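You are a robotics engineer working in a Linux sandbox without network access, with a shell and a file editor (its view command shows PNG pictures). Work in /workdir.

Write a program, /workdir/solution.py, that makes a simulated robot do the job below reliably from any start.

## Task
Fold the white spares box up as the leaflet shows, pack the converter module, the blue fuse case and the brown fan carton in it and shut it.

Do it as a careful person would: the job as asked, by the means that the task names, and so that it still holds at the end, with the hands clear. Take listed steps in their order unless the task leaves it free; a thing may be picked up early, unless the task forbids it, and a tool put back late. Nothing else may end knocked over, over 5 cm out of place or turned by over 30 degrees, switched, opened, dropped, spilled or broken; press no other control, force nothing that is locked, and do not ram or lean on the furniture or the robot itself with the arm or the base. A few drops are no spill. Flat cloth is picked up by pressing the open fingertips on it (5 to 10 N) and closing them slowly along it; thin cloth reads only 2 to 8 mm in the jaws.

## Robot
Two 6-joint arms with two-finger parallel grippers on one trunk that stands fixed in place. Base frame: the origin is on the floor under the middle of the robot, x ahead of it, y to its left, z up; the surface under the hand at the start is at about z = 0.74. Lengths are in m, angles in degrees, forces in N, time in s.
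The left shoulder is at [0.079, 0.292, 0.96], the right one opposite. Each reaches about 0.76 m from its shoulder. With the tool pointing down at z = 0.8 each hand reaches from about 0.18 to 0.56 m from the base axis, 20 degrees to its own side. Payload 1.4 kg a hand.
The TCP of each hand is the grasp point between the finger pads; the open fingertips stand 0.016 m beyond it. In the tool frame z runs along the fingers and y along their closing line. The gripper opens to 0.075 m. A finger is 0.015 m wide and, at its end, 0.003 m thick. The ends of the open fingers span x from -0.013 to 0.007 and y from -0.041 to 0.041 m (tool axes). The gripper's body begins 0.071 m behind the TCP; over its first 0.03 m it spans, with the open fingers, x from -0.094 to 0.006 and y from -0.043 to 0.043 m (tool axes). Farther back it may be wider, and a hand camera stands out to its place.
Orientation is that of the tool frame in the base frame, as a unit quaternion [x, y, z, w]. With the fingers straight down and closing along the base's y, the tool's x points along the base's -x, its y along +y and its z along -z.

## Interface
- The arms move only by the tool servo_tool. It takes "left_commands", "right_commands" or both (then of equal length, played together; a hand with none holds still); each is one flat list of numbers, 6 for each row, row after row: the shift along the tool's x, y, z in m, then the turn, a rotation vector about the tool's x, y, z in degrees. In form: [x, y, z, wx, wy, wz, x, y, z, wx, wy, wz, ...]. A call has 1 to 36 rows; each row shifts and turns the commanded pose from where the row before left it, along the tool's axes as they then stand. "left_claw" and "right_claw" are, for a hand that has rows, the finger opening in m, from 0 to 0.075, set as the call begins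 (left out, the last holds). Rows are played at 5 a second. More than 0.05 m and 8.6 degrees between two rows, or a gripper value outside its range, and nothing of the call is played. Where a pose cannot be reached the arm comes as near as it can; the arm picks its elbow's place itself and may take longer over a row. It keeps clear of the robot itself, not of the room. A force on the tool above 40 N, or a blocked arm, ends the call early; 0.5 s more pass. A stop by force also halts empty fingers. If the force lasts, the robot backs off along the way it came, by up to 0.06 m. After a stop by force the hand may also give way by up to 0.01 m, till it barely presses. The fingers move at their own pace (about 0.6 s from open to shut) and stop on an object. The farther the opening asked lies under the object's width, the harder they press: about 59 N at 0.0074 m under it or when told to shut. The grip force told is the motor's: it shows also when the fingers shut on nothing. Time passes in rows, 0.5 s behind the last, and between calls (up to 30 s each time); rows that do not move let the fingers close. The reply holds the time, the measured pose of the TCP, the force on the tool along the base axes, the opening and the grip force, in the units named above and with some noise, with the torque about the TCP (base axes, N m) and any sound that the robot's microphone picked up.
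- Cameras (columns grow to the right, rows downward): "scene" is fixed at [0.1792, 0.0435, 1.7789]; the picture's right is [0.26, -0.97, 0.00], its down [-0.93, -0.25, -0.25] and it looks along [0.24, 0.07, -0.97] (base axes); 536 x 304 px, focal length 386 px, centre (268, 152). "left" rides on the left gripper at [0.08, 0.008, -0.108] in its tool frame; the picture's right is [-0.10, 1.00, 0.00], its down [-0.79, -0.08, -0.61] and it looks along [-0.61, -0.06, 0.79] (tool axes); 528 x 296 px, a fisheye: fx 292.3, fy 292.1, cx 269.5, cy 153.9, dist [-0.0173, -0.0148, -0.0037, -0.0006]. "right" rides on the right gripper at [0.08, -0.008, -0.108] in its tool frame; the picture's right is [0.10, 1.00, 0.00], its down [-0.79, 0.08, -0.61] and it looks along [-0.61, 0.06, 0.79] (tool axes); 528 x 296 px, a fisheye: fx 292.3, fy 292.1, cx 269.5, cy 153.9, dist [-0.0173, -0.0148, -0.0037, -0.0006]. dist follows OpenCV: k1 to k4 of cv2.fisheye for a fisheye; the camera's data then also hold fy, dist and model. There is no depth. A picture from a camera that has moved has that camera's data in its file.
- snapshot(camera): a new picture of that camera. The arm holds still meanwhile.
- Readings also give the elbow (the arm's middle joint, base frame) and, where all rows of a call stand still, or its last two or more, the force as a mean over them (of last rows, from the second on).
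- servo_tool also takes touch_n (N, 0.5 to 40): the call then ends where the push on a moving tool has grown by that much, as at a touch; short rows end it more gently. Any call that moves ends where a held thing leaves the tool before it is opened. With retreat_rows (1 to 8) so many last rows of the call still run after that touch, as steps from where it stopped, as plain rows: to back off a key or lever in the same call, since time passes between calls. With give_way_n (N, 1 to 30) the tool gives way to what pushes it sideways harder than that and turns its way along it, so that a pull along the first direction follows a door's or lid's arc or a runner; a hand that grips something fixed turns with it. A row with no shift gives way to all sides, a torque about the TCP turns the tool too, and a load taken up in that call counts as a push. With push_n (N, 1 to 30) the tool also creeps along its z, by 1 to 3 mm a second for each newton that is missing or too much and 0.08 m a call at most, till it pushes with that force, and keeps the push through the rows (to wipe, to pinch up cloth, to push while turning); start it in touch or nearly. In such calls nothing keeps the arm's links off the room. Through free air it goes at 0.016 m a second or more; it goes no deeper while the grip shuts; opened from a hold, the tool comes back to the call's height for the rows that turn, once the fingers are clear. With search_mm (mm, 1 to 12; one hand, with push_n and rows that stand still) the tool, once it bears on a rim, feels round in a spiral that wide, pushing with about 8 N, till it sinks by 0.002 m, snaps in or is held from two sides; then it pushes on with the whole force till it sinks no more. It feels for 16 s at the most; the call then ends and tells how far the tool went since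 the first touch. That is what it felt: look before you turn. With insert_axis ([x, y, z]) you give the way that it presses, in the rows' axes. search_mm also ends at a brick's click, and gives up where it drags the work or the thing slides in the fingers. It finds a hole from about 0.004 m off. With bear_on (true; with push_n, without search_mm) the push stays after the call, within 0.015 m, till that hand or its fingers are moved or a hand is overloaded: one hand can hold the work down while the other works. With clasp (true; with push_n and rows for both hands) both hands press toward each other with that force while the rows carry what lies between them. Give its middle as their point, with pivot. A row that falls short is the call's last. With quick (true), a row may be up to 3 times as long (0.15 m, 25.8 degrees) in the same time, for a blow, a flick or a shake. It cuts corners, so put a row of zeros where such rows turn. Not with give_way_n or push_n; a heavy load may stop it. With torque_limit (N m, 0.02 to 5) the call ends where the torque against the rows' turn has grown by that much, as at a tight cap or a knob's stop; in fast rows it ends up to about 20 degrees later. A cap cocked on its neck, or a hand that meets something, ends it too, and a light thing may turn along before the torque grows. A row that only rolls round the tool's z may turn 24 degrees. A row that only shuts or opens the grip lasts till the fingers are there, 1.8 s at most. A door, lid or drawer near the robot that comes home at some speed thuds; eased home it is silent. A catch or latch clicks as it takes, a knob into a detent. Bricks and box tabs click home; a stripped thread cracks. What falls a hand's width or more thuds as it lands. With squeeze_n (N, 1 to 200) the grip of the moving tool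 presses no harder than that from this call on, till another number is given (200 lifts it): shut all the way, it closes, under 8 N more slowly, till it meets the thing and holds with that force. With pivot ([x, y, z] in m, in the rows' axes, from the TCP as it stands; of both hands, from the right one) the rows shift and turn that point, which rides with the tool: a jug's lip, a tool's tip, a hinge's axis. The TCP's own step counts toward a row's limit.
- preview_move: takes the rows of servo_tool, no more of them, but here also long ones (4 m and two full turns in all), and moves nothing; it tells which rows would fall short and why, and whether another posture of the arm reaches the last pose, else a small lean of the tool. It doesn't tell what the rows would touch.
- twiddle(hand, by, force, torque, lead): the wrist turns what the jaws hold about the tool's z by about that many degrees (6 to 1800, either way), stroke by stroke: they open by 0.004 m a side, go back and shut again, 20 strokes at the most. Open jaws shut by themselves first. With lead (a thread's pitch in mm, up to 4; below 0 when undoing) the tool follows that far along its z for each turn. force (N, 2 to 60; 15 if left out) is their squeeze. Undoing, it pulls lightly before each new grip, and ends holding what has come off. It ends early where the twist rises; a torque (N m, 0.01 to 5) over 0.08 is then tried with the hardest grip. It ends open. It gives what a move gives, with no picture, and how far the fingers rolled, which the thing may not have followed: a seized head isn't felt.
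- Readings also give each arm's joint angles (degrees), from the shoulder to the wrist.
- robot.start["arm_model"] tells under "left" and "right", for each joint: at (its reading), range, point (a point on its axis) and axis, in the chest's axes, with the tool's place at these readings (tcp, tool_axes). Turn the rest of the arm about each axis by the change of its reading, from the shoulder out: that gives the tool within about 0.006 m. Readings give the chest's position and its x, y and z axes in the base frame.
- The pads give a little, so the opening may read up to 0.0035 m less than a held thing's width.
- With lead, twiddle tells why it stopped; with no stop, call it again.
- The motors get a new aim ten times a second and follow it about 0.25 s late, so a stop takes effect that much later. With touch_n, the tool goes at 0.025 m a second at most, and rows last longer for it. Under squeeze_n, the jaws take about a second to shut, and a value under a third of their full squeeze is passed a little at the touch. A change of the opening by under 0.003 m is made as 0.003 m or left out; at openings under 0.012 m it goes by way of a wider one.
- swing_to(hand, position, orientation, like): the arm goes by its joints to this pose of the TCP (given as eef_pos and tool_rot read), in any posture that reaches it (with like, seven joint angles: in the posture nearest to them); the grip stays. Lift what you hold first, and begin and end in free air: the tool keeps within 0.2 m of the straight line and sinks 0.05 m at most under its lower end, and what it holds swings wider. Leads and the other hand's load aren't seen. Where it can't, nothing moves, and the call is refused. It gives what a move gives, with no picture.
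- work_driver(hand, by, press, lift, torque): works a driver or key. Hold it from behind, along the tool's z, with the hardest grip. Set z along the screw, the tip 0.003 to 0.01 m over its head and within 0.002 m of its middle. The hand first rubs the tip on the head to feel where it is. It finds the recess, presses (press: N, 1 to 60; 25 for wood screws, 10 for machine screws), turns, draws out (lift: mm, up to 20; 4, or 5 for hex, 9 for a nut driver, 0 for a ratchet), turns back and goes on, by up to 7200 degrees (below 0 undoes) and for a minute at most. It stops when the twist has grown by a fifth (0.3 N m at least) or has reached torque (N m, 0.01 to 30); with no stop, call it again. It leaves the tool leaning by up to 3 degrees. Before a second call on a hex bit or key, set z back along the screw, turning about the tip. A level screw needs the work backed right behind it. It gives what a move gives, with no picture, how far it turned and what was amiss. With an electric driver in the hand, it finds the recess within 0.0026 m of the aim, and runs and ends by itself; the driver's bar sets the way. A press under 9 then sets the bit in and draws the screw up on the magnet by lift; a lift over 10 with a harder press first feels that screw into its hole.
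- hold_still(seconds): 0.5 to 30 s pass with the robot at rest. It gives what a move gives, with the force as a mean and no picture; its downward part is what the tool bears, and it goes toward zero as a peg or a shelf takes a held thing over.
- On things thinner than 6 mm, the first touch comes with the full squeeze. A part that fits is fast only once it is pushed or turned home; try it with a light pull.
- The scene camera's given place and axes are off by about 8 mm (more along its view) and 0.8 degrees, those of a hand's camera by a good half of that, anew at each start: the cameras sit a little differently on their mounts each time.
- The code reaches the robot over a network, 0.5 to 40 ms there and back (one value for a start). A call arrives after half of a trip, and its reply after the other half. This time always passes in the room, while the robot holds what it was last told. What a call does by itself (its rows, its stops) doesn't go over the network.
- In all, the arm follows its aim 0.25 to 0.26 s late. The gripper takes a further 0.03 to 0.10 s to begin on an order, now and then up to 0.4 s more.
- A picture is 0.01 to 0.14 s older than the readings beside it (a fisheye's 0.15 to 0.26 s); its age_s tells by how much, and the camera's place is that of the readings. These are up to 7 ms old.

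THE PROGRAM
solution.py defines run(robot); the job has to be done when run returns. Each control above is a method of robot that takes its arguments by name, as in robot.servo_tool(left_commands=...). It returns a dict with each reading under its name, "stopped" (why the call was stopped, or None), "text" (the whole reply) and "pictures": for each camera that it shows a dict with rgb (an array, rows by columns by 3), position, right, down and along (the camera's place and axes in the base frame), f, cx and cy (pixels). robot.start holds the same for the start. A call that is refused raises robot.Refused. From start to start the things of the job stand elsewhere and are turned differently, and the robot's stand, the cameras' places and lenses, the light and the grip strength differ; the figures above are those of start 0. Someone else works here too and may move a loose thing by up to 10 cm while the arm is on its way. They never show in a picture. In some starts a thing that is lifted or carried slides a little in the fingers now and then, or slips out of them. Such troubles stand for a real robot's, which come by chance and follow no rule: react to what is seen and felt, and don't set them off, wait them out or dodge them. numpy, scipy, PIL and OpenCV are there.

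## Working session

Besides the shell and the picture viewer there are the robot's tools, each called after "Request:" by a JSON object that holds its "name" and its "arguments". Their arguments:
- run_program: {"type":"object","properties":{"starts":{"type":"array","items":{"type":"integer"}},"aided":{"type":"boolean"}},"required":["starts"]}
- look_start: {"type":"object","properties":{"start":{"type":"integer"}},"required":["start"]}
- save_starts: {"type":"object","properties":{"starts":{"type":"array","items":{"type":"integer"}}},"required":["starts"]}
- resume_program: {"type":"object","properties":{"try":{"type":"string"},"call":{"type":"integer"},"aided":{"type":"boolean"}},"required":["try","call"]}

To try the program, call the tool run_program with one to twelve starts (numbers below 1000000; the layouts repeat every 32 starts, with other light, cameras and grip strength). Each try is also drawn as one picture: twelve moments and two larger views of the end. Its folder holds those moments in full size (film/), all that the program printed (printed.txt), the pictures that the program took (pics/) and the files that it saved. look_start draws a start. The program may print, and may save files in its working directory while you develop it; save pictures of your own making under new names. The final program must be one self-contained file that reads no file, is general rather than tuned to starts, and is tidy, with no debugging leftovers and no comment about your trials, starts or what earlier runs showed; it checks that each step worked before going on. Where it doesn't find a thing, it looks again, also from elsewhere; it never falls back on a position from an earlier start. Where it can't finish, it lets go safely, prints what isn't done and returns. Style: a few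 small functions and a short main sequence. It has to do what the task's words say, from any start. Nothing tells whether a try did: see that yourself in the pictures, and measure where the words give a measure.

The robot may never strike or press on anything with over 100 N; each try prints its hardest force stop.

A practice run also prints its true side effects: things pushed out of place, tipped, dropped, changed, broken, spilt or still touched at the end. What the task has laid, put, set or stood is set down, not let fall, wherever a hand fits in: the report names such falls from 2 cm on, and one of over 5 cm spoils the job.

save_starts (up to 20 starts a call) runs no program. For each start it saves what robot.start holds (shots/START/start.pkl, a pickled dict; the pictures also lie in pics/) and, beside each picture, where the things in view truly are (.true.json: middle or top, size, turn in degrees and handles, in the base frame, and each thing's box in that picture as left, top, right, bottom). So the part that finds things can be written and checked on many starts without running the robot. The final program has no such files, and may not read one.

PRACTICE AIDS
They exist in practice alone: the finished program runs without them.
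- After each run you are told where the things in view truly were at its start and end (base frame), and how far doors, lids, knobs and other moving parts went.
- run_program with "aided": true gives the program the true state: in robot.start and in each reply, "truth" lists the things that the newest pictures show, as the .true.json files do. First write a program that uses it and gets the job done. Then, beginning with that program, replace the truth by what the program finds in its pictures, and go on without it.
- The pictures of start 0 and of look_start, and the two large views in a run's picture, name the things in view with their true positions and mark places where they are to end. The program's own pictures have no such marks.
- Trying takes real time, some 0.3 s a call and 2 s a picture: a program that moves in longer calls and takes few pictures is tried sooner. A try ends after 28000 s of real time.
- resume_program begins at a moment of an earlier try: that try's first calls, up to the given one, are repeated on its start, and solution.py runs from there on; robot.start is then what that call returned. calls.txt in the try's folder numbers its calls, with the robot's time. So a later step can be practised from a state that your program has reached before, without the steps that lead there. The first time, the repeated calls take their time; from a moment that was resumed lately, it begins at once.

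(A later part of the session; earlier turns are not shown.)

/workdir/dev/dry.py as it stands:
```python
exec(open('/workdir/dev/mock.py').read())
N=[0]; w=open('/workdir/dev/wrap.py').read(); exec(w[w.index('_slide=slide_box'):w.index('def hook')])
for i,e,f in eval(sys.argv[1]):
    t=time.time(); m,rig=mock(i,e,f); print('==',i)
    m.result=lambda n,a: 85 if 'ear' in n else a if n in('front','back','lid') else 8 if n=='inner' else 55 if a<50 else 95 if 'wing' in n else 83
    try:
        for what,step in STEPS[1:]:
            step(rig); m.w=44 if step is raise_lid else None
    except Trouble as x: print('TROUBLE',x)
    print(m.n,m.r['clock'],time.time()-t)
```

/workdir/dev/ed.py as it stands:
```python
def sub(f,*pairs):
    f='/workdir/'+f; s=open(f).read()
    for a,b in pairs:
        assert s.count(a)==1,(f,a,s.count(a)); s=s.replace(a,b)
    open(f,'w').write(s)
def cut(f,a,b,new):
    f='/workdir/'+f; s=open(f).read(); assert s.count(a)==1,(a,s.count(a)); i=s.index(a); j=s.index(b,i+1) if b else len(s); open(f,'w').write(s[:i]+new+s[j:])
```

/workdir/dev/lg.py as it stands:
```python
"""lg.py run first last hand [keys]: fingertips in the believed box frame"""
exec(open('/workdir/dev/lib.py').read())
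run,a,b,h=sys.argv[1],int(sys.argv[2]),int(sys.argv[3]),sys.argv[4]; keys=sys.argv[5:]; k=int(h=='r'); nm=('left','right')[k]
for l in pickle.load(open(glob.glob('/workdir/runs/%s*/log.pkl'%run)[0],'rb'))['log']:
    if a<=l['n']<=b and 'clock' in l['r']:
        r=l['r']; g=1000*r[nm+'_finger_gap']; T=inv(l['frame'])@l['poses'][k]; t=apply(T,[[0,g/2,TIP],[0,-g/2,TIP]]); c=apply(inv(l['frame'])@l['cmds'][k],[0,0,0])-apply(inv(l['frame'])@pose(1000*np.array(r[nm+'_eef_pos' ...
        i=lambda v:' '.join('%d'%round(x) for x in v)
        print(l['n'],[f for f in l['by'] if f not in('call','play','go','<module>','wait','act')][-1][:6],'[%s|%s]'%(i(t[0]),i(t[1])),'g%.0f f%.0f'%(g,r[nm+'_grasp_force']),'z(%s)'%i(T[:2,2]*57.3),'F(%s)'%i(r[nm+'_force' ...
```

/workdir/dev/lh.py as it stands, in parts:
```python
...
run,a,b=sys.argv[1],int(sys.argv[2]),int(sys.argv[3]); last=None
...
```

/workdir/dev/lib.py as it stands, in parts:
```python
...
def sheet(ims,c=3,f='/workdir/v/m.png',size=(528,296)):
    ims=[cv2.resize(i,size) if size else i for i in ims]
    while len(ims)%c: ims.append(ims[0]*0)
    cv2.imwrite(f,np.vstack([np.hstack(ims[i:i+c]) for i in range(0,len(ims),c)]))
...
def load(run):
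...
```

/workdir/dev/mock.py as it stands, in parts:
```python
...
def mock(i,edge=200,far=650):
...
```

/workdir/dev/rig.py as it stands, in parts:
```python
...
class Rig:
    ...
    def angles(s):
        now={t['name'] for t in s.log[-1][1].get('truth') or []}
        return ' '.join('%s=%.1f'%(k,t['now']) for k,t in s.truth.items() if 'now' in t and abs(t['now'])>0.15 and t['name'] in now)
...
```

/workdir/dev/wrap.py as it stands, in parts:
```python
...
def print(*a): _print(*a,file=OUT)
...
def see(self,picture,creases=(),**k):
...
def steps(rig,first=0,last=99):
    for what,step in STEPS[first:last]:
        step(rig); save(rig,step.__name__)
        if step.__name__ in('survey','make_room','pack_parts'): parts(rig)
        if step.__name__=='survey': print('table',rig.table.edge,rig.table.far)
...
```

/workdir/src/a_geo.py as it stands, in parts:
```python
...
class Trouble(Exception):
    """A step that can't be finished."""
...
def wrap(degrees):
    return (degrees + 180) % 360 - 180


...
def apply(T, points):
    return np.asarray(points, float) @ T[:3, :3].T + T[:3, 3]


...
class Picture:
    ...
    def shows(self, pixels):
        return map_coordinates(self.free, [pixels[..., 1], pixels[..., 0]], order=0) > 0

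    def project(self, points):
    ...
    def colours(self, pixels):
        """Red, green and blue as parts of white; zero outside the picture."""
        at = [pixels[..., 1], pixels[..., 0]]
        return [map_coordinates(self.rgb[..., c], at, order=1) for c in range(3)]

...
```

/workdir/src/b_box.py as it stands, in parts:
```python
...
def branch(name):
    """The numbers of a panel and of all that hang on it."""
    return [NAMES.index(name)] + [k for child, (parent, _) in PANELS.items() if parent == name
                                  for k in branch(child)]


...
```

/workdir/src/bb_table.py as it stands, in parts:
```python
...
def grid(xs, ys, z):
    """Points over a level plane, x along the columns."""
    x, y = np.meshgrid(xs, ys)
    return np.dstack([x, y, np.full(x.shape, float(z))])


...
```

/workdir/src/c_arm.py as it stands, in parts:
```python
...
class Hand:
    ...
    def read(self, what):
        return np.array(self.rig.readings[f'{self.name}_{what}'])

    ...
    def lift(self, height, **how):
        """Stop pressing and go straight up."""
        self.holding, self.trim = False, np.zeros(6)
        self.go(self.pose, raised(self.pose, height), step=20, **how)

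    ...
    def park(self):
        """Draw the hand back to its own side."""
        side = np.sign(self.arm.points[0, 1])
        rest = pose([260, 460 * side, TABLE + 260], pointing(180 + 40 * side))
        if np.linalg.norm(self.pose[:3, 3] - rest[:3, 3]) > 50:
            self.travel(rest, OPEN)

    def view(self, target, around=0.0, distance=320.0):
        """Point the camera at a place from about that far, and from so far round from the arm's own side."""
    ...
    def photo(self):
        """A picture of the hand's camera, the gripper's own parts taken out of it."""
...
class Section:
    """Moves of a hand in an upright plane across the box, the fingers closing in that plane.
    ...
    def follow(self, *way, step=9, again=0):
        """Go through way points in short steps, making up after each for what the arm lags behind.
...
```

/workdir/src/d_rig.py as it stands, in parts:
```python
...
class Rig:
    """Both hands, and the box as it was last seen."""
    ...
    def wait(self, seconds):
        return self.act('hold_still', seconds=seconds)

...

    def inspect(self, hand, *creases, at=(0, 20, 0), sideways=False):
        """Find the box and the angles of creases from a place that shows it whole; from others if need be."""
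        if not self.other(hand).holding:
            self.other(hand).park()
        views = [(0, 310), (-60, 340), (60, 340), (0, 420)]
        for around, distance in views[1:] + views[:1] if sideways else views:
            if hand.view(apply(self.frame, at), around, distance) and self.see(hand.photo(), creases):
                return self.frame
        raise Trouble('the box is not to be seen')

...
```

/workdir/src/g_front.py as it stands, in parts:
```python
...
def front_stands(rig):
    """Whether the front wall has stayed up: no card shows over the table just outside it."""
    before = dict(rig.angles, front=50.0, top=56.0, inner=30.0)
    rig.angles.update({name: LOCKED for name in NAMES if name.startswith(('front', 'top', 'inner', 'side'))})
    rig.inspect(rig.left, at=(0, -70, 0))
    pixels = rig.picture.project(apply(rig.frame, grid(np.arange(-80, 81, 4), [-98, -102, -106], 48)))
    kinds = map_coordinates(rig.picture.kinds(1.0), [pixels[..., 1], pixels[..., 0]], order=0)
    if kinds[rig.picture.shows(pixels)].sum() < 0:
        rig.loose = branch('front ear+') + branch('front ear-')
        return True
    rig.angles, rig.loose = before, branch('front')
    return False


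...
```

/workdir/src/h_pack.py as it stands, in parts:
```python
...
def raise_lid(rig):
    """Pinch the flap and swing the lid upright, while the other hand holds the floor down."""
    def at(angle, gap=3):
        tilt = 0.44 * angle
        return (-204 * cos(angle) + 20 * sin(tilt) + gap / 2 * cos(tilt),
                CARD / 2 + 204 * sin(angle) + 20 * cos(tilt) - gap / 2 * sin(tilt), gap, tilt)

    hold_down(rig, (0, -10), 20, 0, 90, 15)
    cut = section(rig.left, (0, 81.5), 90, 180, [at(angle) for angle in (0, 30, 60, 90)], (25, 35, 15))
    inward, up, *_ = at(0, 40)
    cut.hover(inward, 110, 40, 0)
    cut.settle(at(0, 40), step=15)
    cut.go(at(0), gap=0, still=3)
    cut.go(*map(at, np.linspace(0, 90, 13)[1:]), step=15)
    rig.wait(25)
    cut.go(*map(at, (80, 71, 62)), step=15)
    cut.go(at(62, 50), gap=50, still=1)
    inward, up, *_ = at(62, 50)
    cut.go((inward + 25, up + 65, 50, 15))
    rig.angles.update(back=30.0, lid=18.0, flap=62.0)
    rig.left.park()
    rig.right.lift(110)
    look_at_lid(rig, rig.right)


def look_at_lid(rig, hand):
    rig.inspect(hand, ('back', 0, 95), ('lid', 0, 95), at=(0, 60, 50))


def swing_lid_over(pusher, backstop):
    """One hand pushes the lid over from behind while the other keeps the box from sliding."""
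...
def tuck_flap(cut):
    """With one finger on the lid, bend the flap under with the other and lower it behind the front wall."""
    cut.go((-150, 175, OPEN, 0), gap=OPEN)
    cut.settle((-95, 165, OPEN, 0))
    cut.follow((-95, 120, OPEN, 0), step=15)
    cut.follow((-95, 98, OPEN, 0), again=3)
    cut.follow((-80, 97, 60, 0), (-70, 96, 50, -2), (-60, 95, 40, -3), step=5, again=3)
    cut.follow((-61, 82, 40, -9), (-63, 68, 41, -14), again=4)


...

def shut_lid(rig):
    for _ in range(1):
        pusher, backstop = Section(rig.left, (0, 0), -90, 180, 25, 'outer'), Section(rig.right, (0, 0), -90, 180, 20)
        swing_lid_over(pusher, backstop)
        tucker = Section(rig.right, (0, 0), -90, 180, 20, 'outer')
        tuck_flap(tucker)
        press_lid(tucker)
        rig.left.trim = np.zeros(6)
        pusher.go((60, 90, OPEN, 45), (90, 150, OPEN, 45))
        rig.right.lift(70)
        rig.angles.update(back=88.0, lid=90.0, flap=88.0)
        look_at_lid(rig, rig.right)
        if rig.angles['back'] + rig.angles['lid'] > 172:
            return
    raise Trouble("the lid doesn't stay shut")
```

Request:
{"name": "resume_program", "arguments": {"try": "091_start18", "call": 1121, "aided": true}}

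```text
start 18: the program ran to its end; ended at 2484 s after 89 calls; force stops 0; side effects: none; picture: runs/092_start18/film.png
truly, at the start (base frame, m): white spares box middle [0.455, 0.14, 0.741], turned -30.0 degrees; converter module middle [0.678, 0.03, 0.749], turned -93.0 degrees; white spares box inside top [0.456, 0.141, 0.743], turned -30.0 degrees; blue fuse case middle [0.359, -0.141, 0.749], turned -110.0 degrees; brown fan carton middle [0.497, -0.165, 0.749], turned 82.0 degrees; white spares box inner wall middle [0.371, -0.005, 0.741], turned to -0.0 degrees (shut 90.0, open 0.0); white spares box left front ear middle [0.291, 0.111, 0.741], turned to -0.0 degrees (shut 90.0, open 0.0); white spares box left side middle [0.344, 0.204, 0.741], turned to 0.0 degrees (shut 90.0, open 0.0); white spares box wall top middle [0.386, 0.02, 0.741], turned to -0.0 degrees (shut 90.0, open 0.0); white spares box front wall middle [0.401, 0.046, 0.741], turned to -0.0 degrees (shut 90.0, open 0.0); white spares box left back ear middle [0.398, 0.297, 0.741], turned to 0.0 degrees (shut 90.0, open 0.0); white spares box right front ear middle [0.512, -0.017, 0.741], turned to -0.0 degrees (shut 90.0, open 0.0); white spares box back wall middle [0.509, 0.234, 0.741], turned to -0.0 degrees (shut 90.0, open 0.0); white spares box left lid wing middle [0.461, 0.384, 0.741], turned to 0.0 degrees (shut 90.0, open 0.0); white spares box right side middle [0.566, 0.076, 0.741], turned to 0.0 degrees (shut 90.0, open 0.0); white spares box lid middle [0.561, 0.323, 0.741], turned to 0.0 degrees (shut 90.0, open 0.0)
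truly, at the end (base frame, m): white spares box middle [0.421, -0.001, 0.741], turned 4.0 degrees; converter module middle [0.465, 0.036, 0.752], turned -176.0 degrees; white spares box inside top [0.421, 0.001, 0.743], turned 4.0 degrees; blue fuse case middle [0.378, 0.029, 0.752], turned -175.0 degrees; brown fan carton middle [0.422, -0.031, 0.752], turned -175.0 degrees; white spares box lid middle [0.413, 0.11, 0.857], turned to 46.5 degrees (shut 90.0, open 0.0); white spares box left lid wing middle [0.319, 0.082, 0.859], turned to 94.6 degrees (shut 90.0, open 0.0); white spares box lid flap middle [0.415, 0.082, 0.935], turned to 80.8 degrees (shut 90.0, open 0.0); white spares box back wall middle [0.414, 0.099, 0.761], turned to 48.1 degrees (shut 90.0, open 0.0); white spares box left back ear middle [0.343, 0.074, 0.769], turned to 86.2 degrees (shut 90.0, open 0.0); white spares box right lid wing middle [0.51, 0.097, 0.859], turned to 92.8 degrees (shut 90.0, open 0.0); white spares box left front ear middle [0.355, -0.084, 0.769], turned to 89.6 degrees (shut 90.0, open 0.0)
truly, parts that move: white spares box inner wall turns from 90 (shut) to 0 (open) degrees: -0 at the start, -0 to 93.5 on the way, 93.4 at the end; white spares box left front ear turns from 90 (shut) to 0 (open) degrees: -0 at the start, -0 to 89.6 on the way, 89.6 at the end; white spares box left side turns from 90 (shut) to 0 (open) degrees: 0 at the start, 0 to 89 on the way, 89 at the end; white spares box wall top turns from 90 (shut) to 0 (open) degrees: -0 at the start, -0 to 85.8 on the way, 85.8 at the end; white spares box front wall turns from 90 (shut) to 0 (open) degrees: -0 at the start, -0 to 89.5 on the way, 89.5 at the end; white spares box left back ear turns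 from 90 (shut) to 0 (open) degrees: 0 at the start, 0 to 90.1 on the way, 86.2 at the end; white spares box right front ear turns from 90 (shut) to 0 (open) degrees: -0 at the start, -0 to 89.6 on the way, 89.6 at the end; white spares box back wall turns from 90 (shut) to 0 (open) degrees: -0 at the start, -0 to 90.5 on the way, 48.1 at the end
```

```bash
cd /workdir; cat runs/092*/out.txt | cut -c1-200; python3 dev/lg.py 092 1150 1215 r | awk 'NR%2==1' | cut -c1-90
```

```text
resumed 091_start18 1121
1123 l see [(124, 0.91)] [419  18   2] e[-5  2  1  2] 
1126 r see [(101, 0.98)] [413  19   1] e[-11   3  -4   1] 
## 1151 swing_lid_over t=2382 real 109 iw 94 wt 86 fw 90 efR 90 efL 90 ebL 90 wL 96 sL 89 sR 89 lid 58 bw 90 fl 70 ebR 90 wR 93
## 1186 tuck_flap t=2412 real 140 iw 94 wt 86 fw 90 efR 90 efL 90 ebL 89 wL 95 sL 89 sR 89 lid 84 bw 87 fl 107 ebR 89 wR 93
## 1195 press_lid t=2452 real 174 iw 93 wt 86 fw 89 efR 90 efL 90 ebL 89 wL 95 sL 89 sR 89 lid 78 bw 86 fl 90 ebR 89 wR 93
1200 r see [(134, 0.8)] [410  11   2] e[-10   7  -3   0] bw 75/79 lid 83/57
the lid doesn't stay shut
1202 r see [(213, 0.89)] [414   5   5] e[ -6   6 -10   1] bw 88/48 lid 87/46
1204 r see [(53, 0.36)] [414   4   6] e[-7  6 -2  2] bw 86/48 lid 87/46
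1206 r see [(85, 0.79)] [414   3   5] e[-7  5 -6  1] lid 87/46
1208 r see [(141, 0.8)] [413   4   5] e[-8  5 -2  1] bw 93/48 lid 88/46
1150 swing_ [8 -89 35|8 -89 35] g0 f43 z(20 38) F(-1 -2 1) lag3  
1152 tuck_f [6 -74 177|6 -149 176] g75 f0 z(20 0) F(-1 -2 -1) lag2  
1154 follow [7 -18 159|8 -93 159] g75 f0 z(20 1) F(1 0 1) lag3  
1156 follow [7 -19 134|6 -94 134] g75 f0 z(20 0) F(0 0 1) lag3  
1158 follow [7 -19 118|7 -94 118] g75 f0 z(20 0) F(0 0 2) lag6  
1160 follow [7 -19 102|7 -94 102] g75 f0 z(20 0) F(0 0 1) lag9  
1162 follow [6 -21 98|6 -91 98] g71 f0 z(20 0) F(-2 -2 1) lag6  
1164 follow [5 -21 99|5 -85 99] g64 f0 z(19 0) F(-1 -1 1) lag5  
1166 follow [6 -21 99|6 -81 100] g60 f0 z(19 0) F(0 0 1) lag5  
1168 follow [6 -22 99|6 -79 99] g57 f1 z(19 0) F(-1 0 2) lag6  
1170 follow [6 -21 97|6 -71 96] g50 f0 z(20 1) F(1 0 0) lag5  
1172 follow [6 -21 99|6 -71 97] g50 f0 z(19 2) F(-1 0 0) lag6  
1174 follow [6 -22 100|6 -65 98] g43 f1 z(20 2) F(0 0 0) lag7  
1176 follow [6 -22 101|6 -63 98] g41 f1 z(20 3) F(-2 -2 2) lag9  
1178 follow [6 -21 101|6 -62 99] g40 f1 z(19 2) F(-2 -3 2) lag12  
1180 follow [6 -26 86|6 -66 80] g41 f2 z(19 7) F(2 -1 2) lag17  
1182 follow [6 -25 87|6 -65 81] g41 f2 z(20 8) F(0 -2 0) lag22  
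1184 follow [6 -23 91|6 -63 85] g41 f2 z(19 8) F(0 -3 1) lag23  
1186 follow [6 -25 80|6 -64 70] g41 f1 z(20 13) F(2 -1 1) lag24  
1188 follow [7 -13 85|8 -68 69] g57 f0 z(20 15) F(3 1 0) lag9  
1190 follow [8 -13 88|9 -82 68] g72 f0 z(20 15) F(0 1 0) lag8  
1192 follow [8 -21 87|9 -93 80] g72 f1 z(20 5) F(-2 -1 2) lag15  
1194 press_ [6 -18 83|7 -92 77] g75 f0 z(19 4) F(-2 -5 23) lag70  
1196 shut_l [8 -15 83|8 -90 76] g75 f0 z(19 5) F(-2 -5 21) lag71  
1198 travel [8 -15 148|8 -90 141] g75 f0 z(19 5) F(0 0 -1) lag5  
1201 travel [-110 -55 144|-62 -113 143] g75 f0 z(8 8) F(1 0 0) lag3  
1205 travel [-82 -119 165|-14 -150 164] g75 f0 z(4 10) F(1 1 0) lag2  
1209 travel [-158 -426 242|-210 -480 243] g75 f0 z(-1 0) F(-1 1 -1) lag2  
```

```bash
cd /workdir; cat dev/lh.py | head -5; python3 - <<'E'
exec(open('/workdir/dev/lib.py').read())
for l in pickle.load(open(glob.glob('/workdir/runs/092*/log.pkl')[0],'rb'))['log']:
    if 1140<=l['n']<=1200 and l['n']%3==0 and 'clock' in l['r']:
        T=inv(l['frame'])@l['poses'][0]; t=apply(T,[[0,37.5,TIP],[0,-37.5,TIP]]); b=l['box']
        print(l['n'],np.round(t[:,1:]).ravel(),l['r']['left_force'],np.round(np.array(b['centre'][:2])*1000),b['yaw'],*['%s%.0f'%(k,l['ang'][k]) for k in('bw','lid','fl') if k in l['ang']])
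L=load('092'); ims=[p['data']['rgb'][:,:,::-1] for p in L['pics'] if p['n']>=1200]; sheet(ims[:4],2)
E
```

```text
"""lh.py run first last [step]: true box shift, and both fingertips' shifts"""
exec(open('/workdir/dev/lib.py').read())
run,a,b=sys.argv[1],int(sys.argv[2]),int(sys.argv[3]); last=None
for l in pickle.load(open(glob.glob('/workdir/runs/%s*/log.pkl'%run)[0],'rb'))['log']:
    if a<=l['n']<=b and 'clock' in l['r'] and l['box']:
1140 [170.  66. 117. 119.] [1.7, 1.3, 1.1] [424.  12.] 0.0 bw65 lid15 fl70
1143 [118.  53.  65. 106.] [-0.5, 2.6, 1.7] [424.  12.] 0.0 bw90 lid21
1146 [89. 37. 36. 90.] [-0.3, 3.4, 2.1] [425.  11.] 0.0 bw90 lid57 fl70
1149 [86. 38. 33. 91.] [0.5, 0.2, 1.1] [425.  11.] 0.0 bw90 lid58 fl70
1152 [86. 38. 33. 91.] [-0.2, 0.6, 1.3] [425.  10.] 0.0 bw90 lid58 fl70
1155 [86. 38. 33. 91.] [0.8, 1.2, 1.0] [425.  10.] 0.0 bw90 lid58 fl70
1158 [85. 37. 33. 91.] [1.1, 0.6, 0.2] [425.  10.] 0.0 bw90 lid58 fl70
1161 [85. 37. 32. 90.] [0.8, 0.6, 0.5] [425.  10.] 0.0 bw90 lid67 fl70
1164 [85. 36. 32. 90.] [-0.6, 0.6, 0.2] [425.   8.] 0.0 bw90 lid68 fl70
1167 [85. 36. 32. 90.] [-0.7, 0.2, 0.6] [425.   8.] 0.0 bw90 lid68 fl72
1170 [85. 36. 32. 89.] [-0.9, -0.3, 0.1] [425.   8.] 0.0 bw86 lid74 fl88
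1173 [85. 36. 32. 89.] [-0.4, 0.3, 0.2] [425.  11.] 0.0 bw86 lid74 fl88
1176 [85. 36. 32. 89.] [0.5, 1.0, -0.5] [425.  13.] 0.0 bw86 lid74 fl97
1179 [85. 36. 32. 89.] [-0.9, 1.7, 0.5] [425.  13.] 0.0 bw86 lid78 fl97
1182 [85. 36. 32. 89.] [0.8, 1.0, 1.2] [425.  14.] 0.0 bw86 lid80 fl98
1185 [85. 36. 32. 89.] [0.5, 1.7, 1.7] [425.  14.] 0.0 bw87 lid82 fl107
1188 [85. 36. 32. 89.] [-0.7, 0.9, 0.3] [425.  14.] 0.0 bw86 lid80 fl99
1191 [85. 36. 32. 89.] [-0.6, -0.1, 0.4] [427.   4.] 1.0 bw87 lid77 fl91
1194 [85. 35. 32. 89.] [-0.8, 1.0, 0.1] [427.   4.] 1.0 bw86 lid78 fl90
1197 [144. 101.  91. 154.] [1.0, -0.1, -0.9] [429.   6.] 0.0 bw80 lid57 fl81
```

```bash
cd /workdir; python3 - <<'E'
exec(open('dev/ed.py').read())
cut('src/h_pack.py',"    cut.follow((-61, 82, 40, -9)","def shut_lid",'''    cut.follow((-61, 82, 40, -8), (-64, 70, 41, -8), (-69, 63, 42, 2), again=4)


def press_lid(cut):
    """Let go of the flap and press the lid home."""
    cut.go((-27, 60, 54, 6, 5), gap=54, still=2)
    cut.hand.trim = np.zeros(6)
    cut.go((-27, 57, 54, 8, 16), step=4)
    cut.hand.rig.wait(30)


''')
sub('src/h_pack.py',("press_lid(tucker)","press_lid(backstop)"),("""        tucker = Section(rig.right, (0, 0), -90, 180, 20, 'outer')
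        tuck_flap(tucker)
""","""        tuck_flap(Section(rig.right, (0, 0), -90, 180, 20, 'outer'))
"""))
E
```

```text
(no output)
```

Request:
{"name": "resume_program", "arguments": {"try": "091_start18", "call": 1121, "aided": true}}

```text
start 18: the program ran to its end; ended at 2481 s after 91 calls; force stops 0; side effects: none; picture: runs/093_start18/film.png
truly, at the start (base frame, m): white spares box middle [0.455, 0.14, 0.741], turned -30.0 degrees; converter module middle [0.678, 0.03, 0.749], turned -93.0 degrees; white spares box inside top [0.456, 0.141, 0.743], turned -30.0 degrees; blue fuse case middle [0.359, -0.141, 0.749], turned -110.0 degrees; brown fan carton middle [0.497, -0.165, 0.749], turned 82.0 degrees; white spares box inner wall middle [0.371, -0.005, 0.741], turned to -0.0 degrees (shut 90.0, open 0.0); white spares box left front ear middle [0.291, 0.111, 0.741], turned to -0.0 degrees (shut 90.0, open 0.0); white spares box left side middle [0.344, 0.204, 0.741], turned to 0.0 degrees (shut 90.0, open 0.0); white spares box wall top middle [0.386, 0.02, 0.741], turned to -0.0 degrees (shut 90.0, open 0.0); white spares box front wall middle [0.401, 0.046, 0.741], turned to -0.0 degrees (shut 90.0, open 0.0); white spares box left back ear middle [0.398, 0.297, 0.741], turned to 0.0 degrees (shut 90.0, open 0.0); white spares box right front ear middle [0.512, -0.017, 0.741], turned to -0.0 degrees (shut 90.0, open 0.0); white spares box back wall middle [0.509, 0.234, 0.741], turned to -0.0 degrees (shut 90.0, open 0.0); white spares box left lid wing middle [0.461, 0.384, 0.741], turned to 0.0 degrees (shut 90.0, open 0.0); white spares box right side middle [0.566, 0.076, 0.741], turned to 0.0 degrees (shut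 90.0, open 0.0); white spares box lid middle [0.561, 0.323, 0.741], turned to 0.0 degrees (shut 90.0, open 0.0)
truly, at the end (base frame, m): white spares box middle [0.427, 0.014, 0.741], turned 0.0 degrees; converter module middle [0.474, 0.047, 0.752], turned 180.0 degrees; white spares box inside top [0.427, 0.015, 0.743], turned 0.0 degrees; blue fuse case middle [0.386, 0.045, 0.752], turned -180.0 degrees; brown fan carton middle [0.426, -0.018, 0.752], turned -179.0 degrees; white spares box left back ear middle [0.355, 0.092, 0.768], turned to 89.5 degrees (shut 90.0, open 0.0)
truly, parts that move: white spares box inner wall turns from 90 (shut) to 0 (open) degrees: -0 at the start, -0 to 93.5 on the way, 93.5 at the end; white spares box left front ear turns from 90 (shut) to 0 (open) degrees: -0 at the start, -0 to 89.6 on the way, 89.6 at the end; white spares box left side turns from 90 (shut) to 0 (open) degrees: 0 at the start, 0 to 89.6 on the way, 89.6 at the end; white spares box wall top turns from 90 (shut) to 0 (open) degrees: -0 at the start, -0 to 85.7 on the way, 85.7 at the end; white spares box front wall turns from 90 (shut) to 0 (open) degrees: -0 at the start, -0 to 89.5 on the way, 89.5 at the end; white spares box left back ear turns from 90 (shut) to 0 (open) degrees: 0 at the start, 0 to 90.6 on the way, 89.5 at the end; white spares box right front ear turns from 90 (shut) to 0 (open) degrees: -0 at the start, -0 to 89.6 on the way, 89.6 at the end; white spares box back wall turns from 90 (shut) to 0 (open) degrees: -0 at the start, -0 to 90.5 on the way, 87.7 at the end
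```

```bash
cd /workdir; cat runs/093*/out.txt | cut -c1-200; python3 dev/lg.py 093 1178 1198 r bw lid fl | awk 'NR%2==1' | cut -c1-100; python3 - <<'E'
exec(open('/workdir/dev/lib.py').read())
L=load('093'); ims=[p['data']['rgb'][:,:,::-1] for p in L['pics'] if p['n']>=1190]; sheet(ims[:6],3)
E
```

```text
resumed 091_start18 1121
1123 l see [(133, 0.95)] [419  18   2] e[-5  2  2  2] 
1126 r see [(101, 0.98)] [413  19   1] e[-11   3  -5   1] 
## 1151 swing_lid_over t=2381 real 32 iw 94 wt 86 fw 90 efR 90 efL 90 ebL 90 wL 96 sL 89 sR 89 lid 55 bw 90 fl 70 ebR 90 wR 93
## 1194 tuck_flap t=2416 real 61 iw 94 wt 86 fw 90 efR 90 efL 90 ebL 90 wL 94 sL 89 sR 89 lid 93 bw 88 fl 87 ebR 90 wR 93
## 1197 press_lid t=2451 real 84 iw 94 wt 86 fw 90 efR 90 efL 90 ebL 90 wL 94 sL 90 sR 89 lid 94 bw 89 fl 86 ebR 90 wR 93
1202 r see [(192, 0.91)] [416  20   1] e[-11   6  -1   1] bw 87/88 lid 88/94
## 1202 shut_lid t=2461 real 91 iw 94 wt 86 fw 90 efR 90 efL 90 ebL 90 wL 94 sL 90 sR 90 lid 94 bw 88 fl 86 ebR 90 wR 93
1204 r see [(270, 0.99)] [417  18   1] e[-10   4  -2   1] 
1206 r see [(190, 0.95)] [419  18   1] e[-8  4 -3  1] 
1208 r see [(154, 0.96)] [419  19   1] e[-8  5 -6  1] 
1210 r see [(259, 0.96)] [418  20   1] e[-9  6 -5  1] 
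1178 follow [6 -25 87|6 -64 81] g40 f2 z(19 7) F(4 0 1) lag10 bw86 lid80 fl108 
1180 follow [6 -25 86|6 -64 81] g40 f2 z(20 7) F(-1 -4 2) lag14 bw86 lid80 fl108 
1182 follow [7 -24 90|7 -64 84] g40 f2 z(20 7) F(4 0 1) lag17 bw86 lid80 fl108 
1184 follow [6 -25 82|6 -64 77] g40 f2 z(20 8) F(-3 -5 4) lag18 bw87 lid82 fl107 
1186 follow [6 -26 78|6 -66 73] g40 f3 z(20 7) F(-2 -5 4) lag20 bw87 lid84 fl105 
1188 follow [6 -25 76|6 -65 71] g40 f3 z(19 7) F(0 -5 3) lag21 bw87 lid85 fl104 
1190 follow [4 -20 60|5 -60 61] g39 f0 z(20 -1) F(-2 -3 1) lag14 bw88 lid93 fl87 
1192 follow [5 -18 61|6 -57 61] g40 f0 z(20 0) F(2 2 -1) lag3 bw88 lid93 fl87 
1194 follow [5 -28 62|4 -68 63] g40 f0 z(19 -2) F(1 1 0) lag5 bw88 lid93 fl87 
1196 press_ [0 -30 53|0 -83 61] g54 f0 z(18 -8) F(1 1 14) lag55 bw89 lid93 fl87 
1198 shut_l [0 -30 53|0 -83 61] g54 f0 z(18 -8) F(0 0 14) lag56 bw89 lid94 fl86 
```

View /workdir/v/m.png

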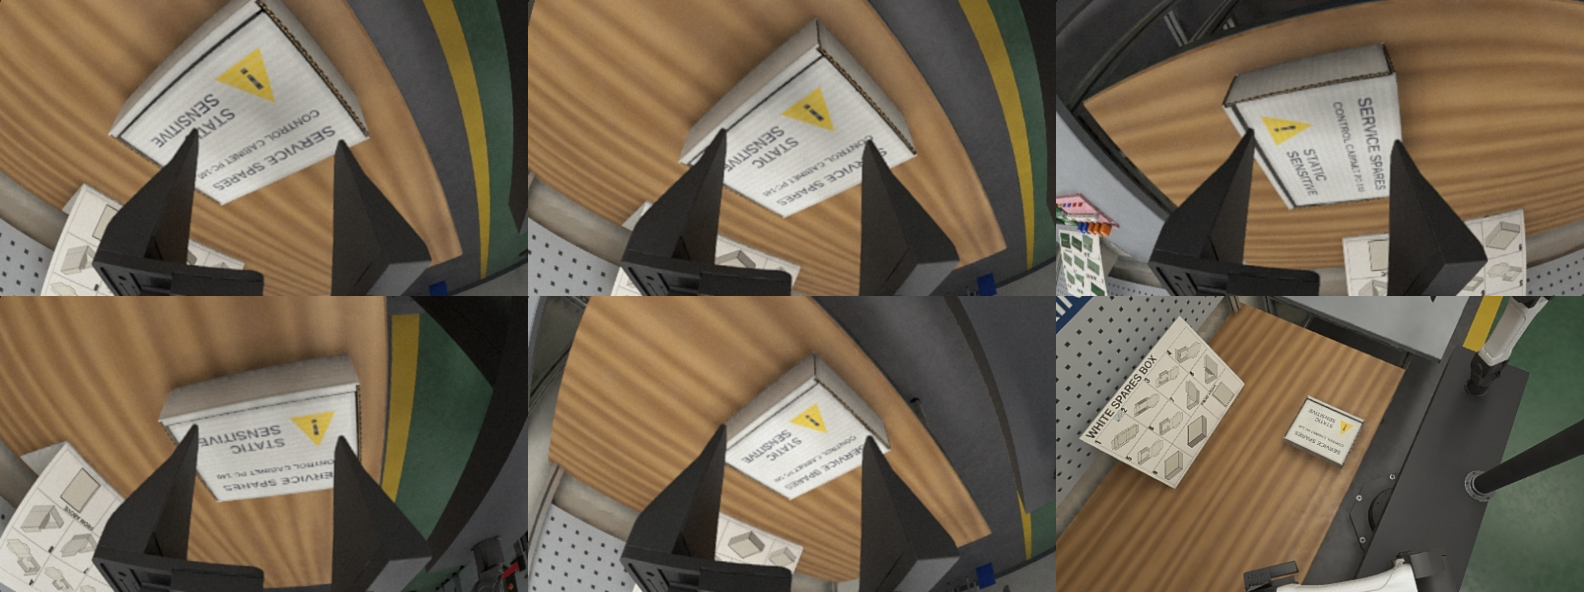

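```bash
cd /workdir; python3 - <<'E'
exec(open('dev/ed.py').read())
s=open('src/h_pack.py').read(); s=s[:s.index("def shut_lid(")]+'''def lid_is_shut(rig):
    """Whether the lid lies level and the table shows right behind the box."""
    sprung = dict(rig.angles, back=60.0, lid=52.0, flap=70.0)
    for around in (0, -50, 50):
        rig.angles = dict(sprung)
        rig.left.park()
        if rig.right.view(apply(rig.frame, [0, 0, 50]), around):
            rig.angles.update(back=88.0, lid=90.0, flap=88.0)
            if rig.see(rig.right.photo(), [('lid', 60, 97)]) and rig.angles['lid'] > 82 and rig.is_bare(97, 56):
                return True
    rig.angles = sprung
    look_at_lid(rig)
    return False


def shut_lid(rig):
    for _ in range(3):
        pusher, holder = Section(rig.left, (0, 0), -90, 180, 25, 'outer'), Section(rig.right, (0, 0), -90, 180, 20)
        swing_lid_over(pusher, holder)
        tuck_flap(Section(rig.right, (0, 0), -90, 180, 20, 'outer'))
        press_lid(holder)
        rig.left.trim = np.zeros(6)
        pusher.go((60, 100, OPEN, 45), (110, 170, OPEN, 45))
        rig.right.lift(110)
        if lid_is_shut(rig):
            return
    raise Trouble("the lid doesn't stay shut")
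'''
open('src/h_pack.py','w').write(s)
sub('src/h_pack.py',("look_at_lid(rig, rig.right)","look_at_lid(rig)"),("def look_at_lid(rig, hand):\n    rig.inspect(hand,","def look_at_lid(rig):\n    rig.inspect(rig.right,"),("8, 16), step=4","8, 12), step=4"))
sub('src/d_rig.py',("    def inspect(",'''    def is_bare(self, y, z):
        """Whether the last picture shows more wood than card along a line across the box."""
        pixels = self.picture.project(apply(self.frame, grid(np.arange(-80, 81, 4), [y - 4, y, y + 4], z)))
        kinds = map_coordinates(self.picture.kinds(1.0), [pixels[..., 1], pixels[..., 0]], order=0)
        return kinds[self.picture.shows(pixels)].sum() < -15

    def inspect('''))
cut('src/g_front.py',"    pixels = rig.picture.project","        rig.loose = branch('front ear+')","    if rig.is_bare(-102, 48):\n")
E
cat > /tmp/a.py <<'E'
exec(open('/workdir/dev/lib.py').read())
for run,n0 in(('091',1186),('092',1200),('093',1200)):
  L=load(run)
  for p in L['pics']:
    if p['n']>=n0 and p['cam']=='right' and p['n']<1290:
        rig=Rig.__new__(Rig); rig.loose=branch('front ear+')+branch('front ear-'); rig.frame=p['frame']; rig.angles=dict(p['angles'],back=88.,lid=90.,flap=88.)
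        ok=rig.see(p['pic'],[('lid',60,97)]); print(run,p['n'],ok,ok and (round(rig.angles['back']),round(rig.angles['lid']),rig.is_bare(97,56)))
E
python3 /tmp/a.py;  python3 dev/dry.py '[(18,265,750)]' | grep -v "slide\|turn" | tail -5
cat > solution.py <<'E'
exec(open('/workdir/dev/wrap.py').read())
def main(robot):
    rig=Rig(robot); steps(rig)
E
```

```text
091 1186 False False
091 1198 False False
091 1201 False False
091 1203 False False
091 1289 True (88, 62, np.True_)
092 1200 True (81, 98, np.True_)
092 1202 False False
092 1204 False False
092 1206 False False
092 1208 False False
093 1202 True (87, 98, np.True_)
093 1204 True (87, 98, np.True_)
093 1206 True (87, 95, np.True_)
093 1208 True (85, 98, np.True_)
093 1210 True (87, 95, np.True_)
== 18
Traceback (most recent call last):
  File "/workdir/dev/dry.py", line 8, in <module>
    step(rig); m.w=44 if step is raise_lid else None
    ~~~~^^^^^
  File "ALL", line 1637, in shut_lid
  File "ALL", line 1621, in lid_is_shut
  File "ALL", line 891, in is_bare
AttributeError: 'NoneType' object has no attribute 'project'
```

```bash
cd /workdir; grep -n "front_stands" dev/*.py | cut -c1-200; cat > /tmp/a.py <<'E'
exec(open('/workdir/dev/lib.py').read())
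ims=[]
for run,n0 in(('092',1200),('093',1200)):
  L=load(run)
  for p in L['pics']:
    if p['n']>=n0 and p['cam']=='right' and (run=='093' or p['n']==1200):
        rig=Rig.__new__(Rig); rig.loose=branch('front ear+')+branch('front ear-'); rig.frame=p['frame']; rig.angles=dict(p['angles'],back=LOCKED,lid=LOCKED,flap=88.)
        ok=rig.see(p['pic']); G=grid(np.arange(-110,110),np.arange(90,-90,-1),56); r,g,b=p['pic'].colours(p['pic'].project(apply(rig.frame,G)))
        y=(b<.45*g)&(g>.8*r)&(g>.45)&(abs(G[...,0])<90)&(abs(G[...,1])<70); print(run,p['n'],ok,y.sum(),G[y].mean(0),np.median(r[y]),np.median(g[y]),np.median(b[y]))
        ims.append(np.uint8(np.clip(np.dstack([b,g,r])*220,0,255)))
sheet(ims,6,size=None)
E
python3 /tmp/a.py; ls runs/076*/ runs/076*/film | head -30
```

```text
dev/mock.py:31:    globals()['front_stands']=lambda rig: True
dev/wrap.py:84:for name in('crease_top','raise_front','roll_over','pinch_home','press_roll','front_stands','swing_lid_over','tuck_flap','press_lid'): hook(name)
092 1200 True 0 [nan nan nan] nan nan nan
093 1202 True 369 [-56. -37.  56.] 0.84817016 0.73084694 0.2903476
093 1204 True 345 [-56.6 -37.4  56. ] 0.8188231 0.7040733 0.28418103
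093 1206 True 168 [-59.5 -32.4  56. ] 0.918131 0.80671453 0.3479858
093 1208 True 212 [-53.3 -38.3  56. ] 0.90749097 0.78892976 0.3334505
093 1210 True 125 [-56.6 -36.3  56. ] 1.019974 0.89667445 0.39131495
runs/076_start0/:
calls.txt
film
film.png
log.pkl
pics
printed.txt
solution.py
state_888.pkl
state_903.pkl

runs/076_start0/film:
00_1848s.png
01_1848s.png
02_1862s.png
03_1862s.png
04_1862s.png
05_1862s.png
06_1905s.png
07_1905s.png
08_1975s.png
09_1975s.png
10_1975s.png
11_1975s.png/tmp/a.py:9: RuntimeWarning: Mean of empty slice.
  y=(b<.45*g)&(g>.8*r)&(g>.45)&(abs(G[...,0])<90)&(abs(G[...,1])<70); print(run,p['n'],ok,y.sum(),G[y].mean(0),np.median(r[y]),np.median(g[y]),np.median(b[y]))
numpy/_core/_methods.py:136: RuntimeWarning: invalid value encountered in divide
  ret = um.true_divide(
numpy/_core/fromnumeric.py:3860: RuntimeWarning: Mean of empty slice.
  return _methods._mean(a, axis=axis, dtype=dtype,
numpy/_core/_methods.py:144: RuntimeWarning: invalid value encountered in divide
  ret = ret.dtype.type(ret / rcount)
```

View /workdir/v/m.png

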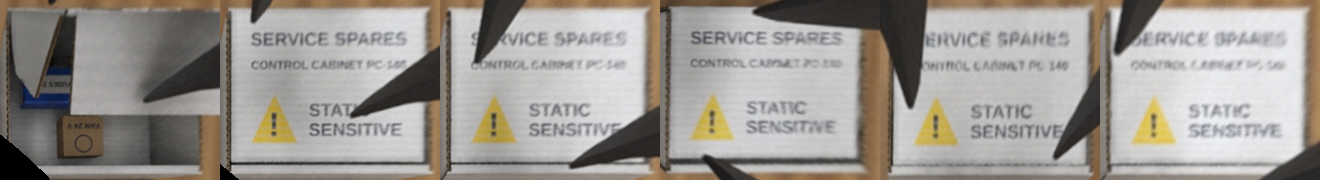

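```bash
cd /workdir; python3 - <<'E'
exec(open('dev/ed.py').read())
cut('src/h_pack.py',"def lid_is_shut(rig):","    rig.angles = sprung\n    look",'''def sign_lies_level(rig):
    """Whether the last picture shows the lid's yellow warning sign where it is on a shut box."""
    cells = grid(np.arange(-90, 91), np.arange(-70, 71), 56)
    r, g, b = rig.picture.colours(rig.picture.project(apply(rig.frame, cells)))
    sign = cells[(b < 0.58 * g) & (g > 0.8 * r) & (g > 0.4)]
    return len(sign) > 250 and np.linalg.norm(np.median(sign, axis=0)[:2] - (-56, -37)) < 8


def lid_is_shut(rig):
    sprung = dict(rig.angles, back=60.0, lid=52.0, flap=70.0)
    for around in (0, -50, 50):
        rig.angles = dict(sprung)
        rig.left.park()
        if rig.right.view(apply(rig.frame, [0, 0, 50]), around):
            rig.angles.update(back=LOCKED, lid=LOCKED, flap=LOCKED)
            if rig.see(rig.right.photo()) and sign_lies_level(rig):
                return True
''')
cut('src/d_rig.py',"    def is_bare(","    def inspect(","")
sub('src/g_front.py',("    if rig.is_bare(-102, 48):\n","""    pixels = rig.picture.project(apply(rig.frame, grid(np.arange(-80, 81, 4), [-98, -102, -106], 48)))
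    kinds = map_coordinates(rig.picture.kinds(1.0), [pixels[..., 1], pixels[..., 0]], order=0)
    if kinds[rig.picture.shows(pixels)].sum() < 0:
"""))
sub('dev/mock.py',("    globals()['front_stands']=lambda rig: True\n","    globals()['front_stands']=globals()['sign_lies_level']=lambda rig: True\n"))
sub('dev/wrap.py',("for name in('crease_top','raise_front','roll_over','pinch_home','press_roll','front_stands','swing_lid_over','tuck_flap','press_lid')","for name in('crease_top','raise_front','roll_over','pinch_home','press_roll','front_stands','swing_lid_over','tuck_flap','press_lid','lid_is_shut')"))
E
cat > /tmp/a.py <<'E'
exec(open('/workdir/dev/lib.py').read())
for run,n0 in(('091',1186),('092',1200),('093',1200)):
  L=load(run); o=[]
  for p in L['pics']:
    if p['n']>=n0 and p['cam']=='right' and p['n']<1290:
        rig=Rig.__new__(Rig); rig.loose=branch('front ear+')+branch('front ear-'); rig.frame=p['frame']; rig.angles=dict(p['angles'],back=LOCKED,lid=LOCKED,flap=LOCKED)
        ok=rig.see(p['pic']); o.append((p['n'],ok,ok and bool(sign_lies_level(rig))))
  print(run,o)
E
python3 /tmp/a.py;  python3 dev/dry.py '[(18,265,750),(6,240,560)]' | grep -v "slide\|turn" | tail -5
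```

```text
091 [(1186, True, False), (1198, False, False), (1201, True, False), (1203, True, False), (1289, True, False)]
092 [(1200, True, False), (1202, True, False), (1204, True, False), (1206, True, False), (1208, True, False)]
093 [(1202, True, True), (1204, True, True), (1206, True, True), (1208, True, True), (1210, True, True)]
== 18
628 1685.5999999999995 6.711035490036011
== 6
664 1751.3999999999996 8.009848833084106
```

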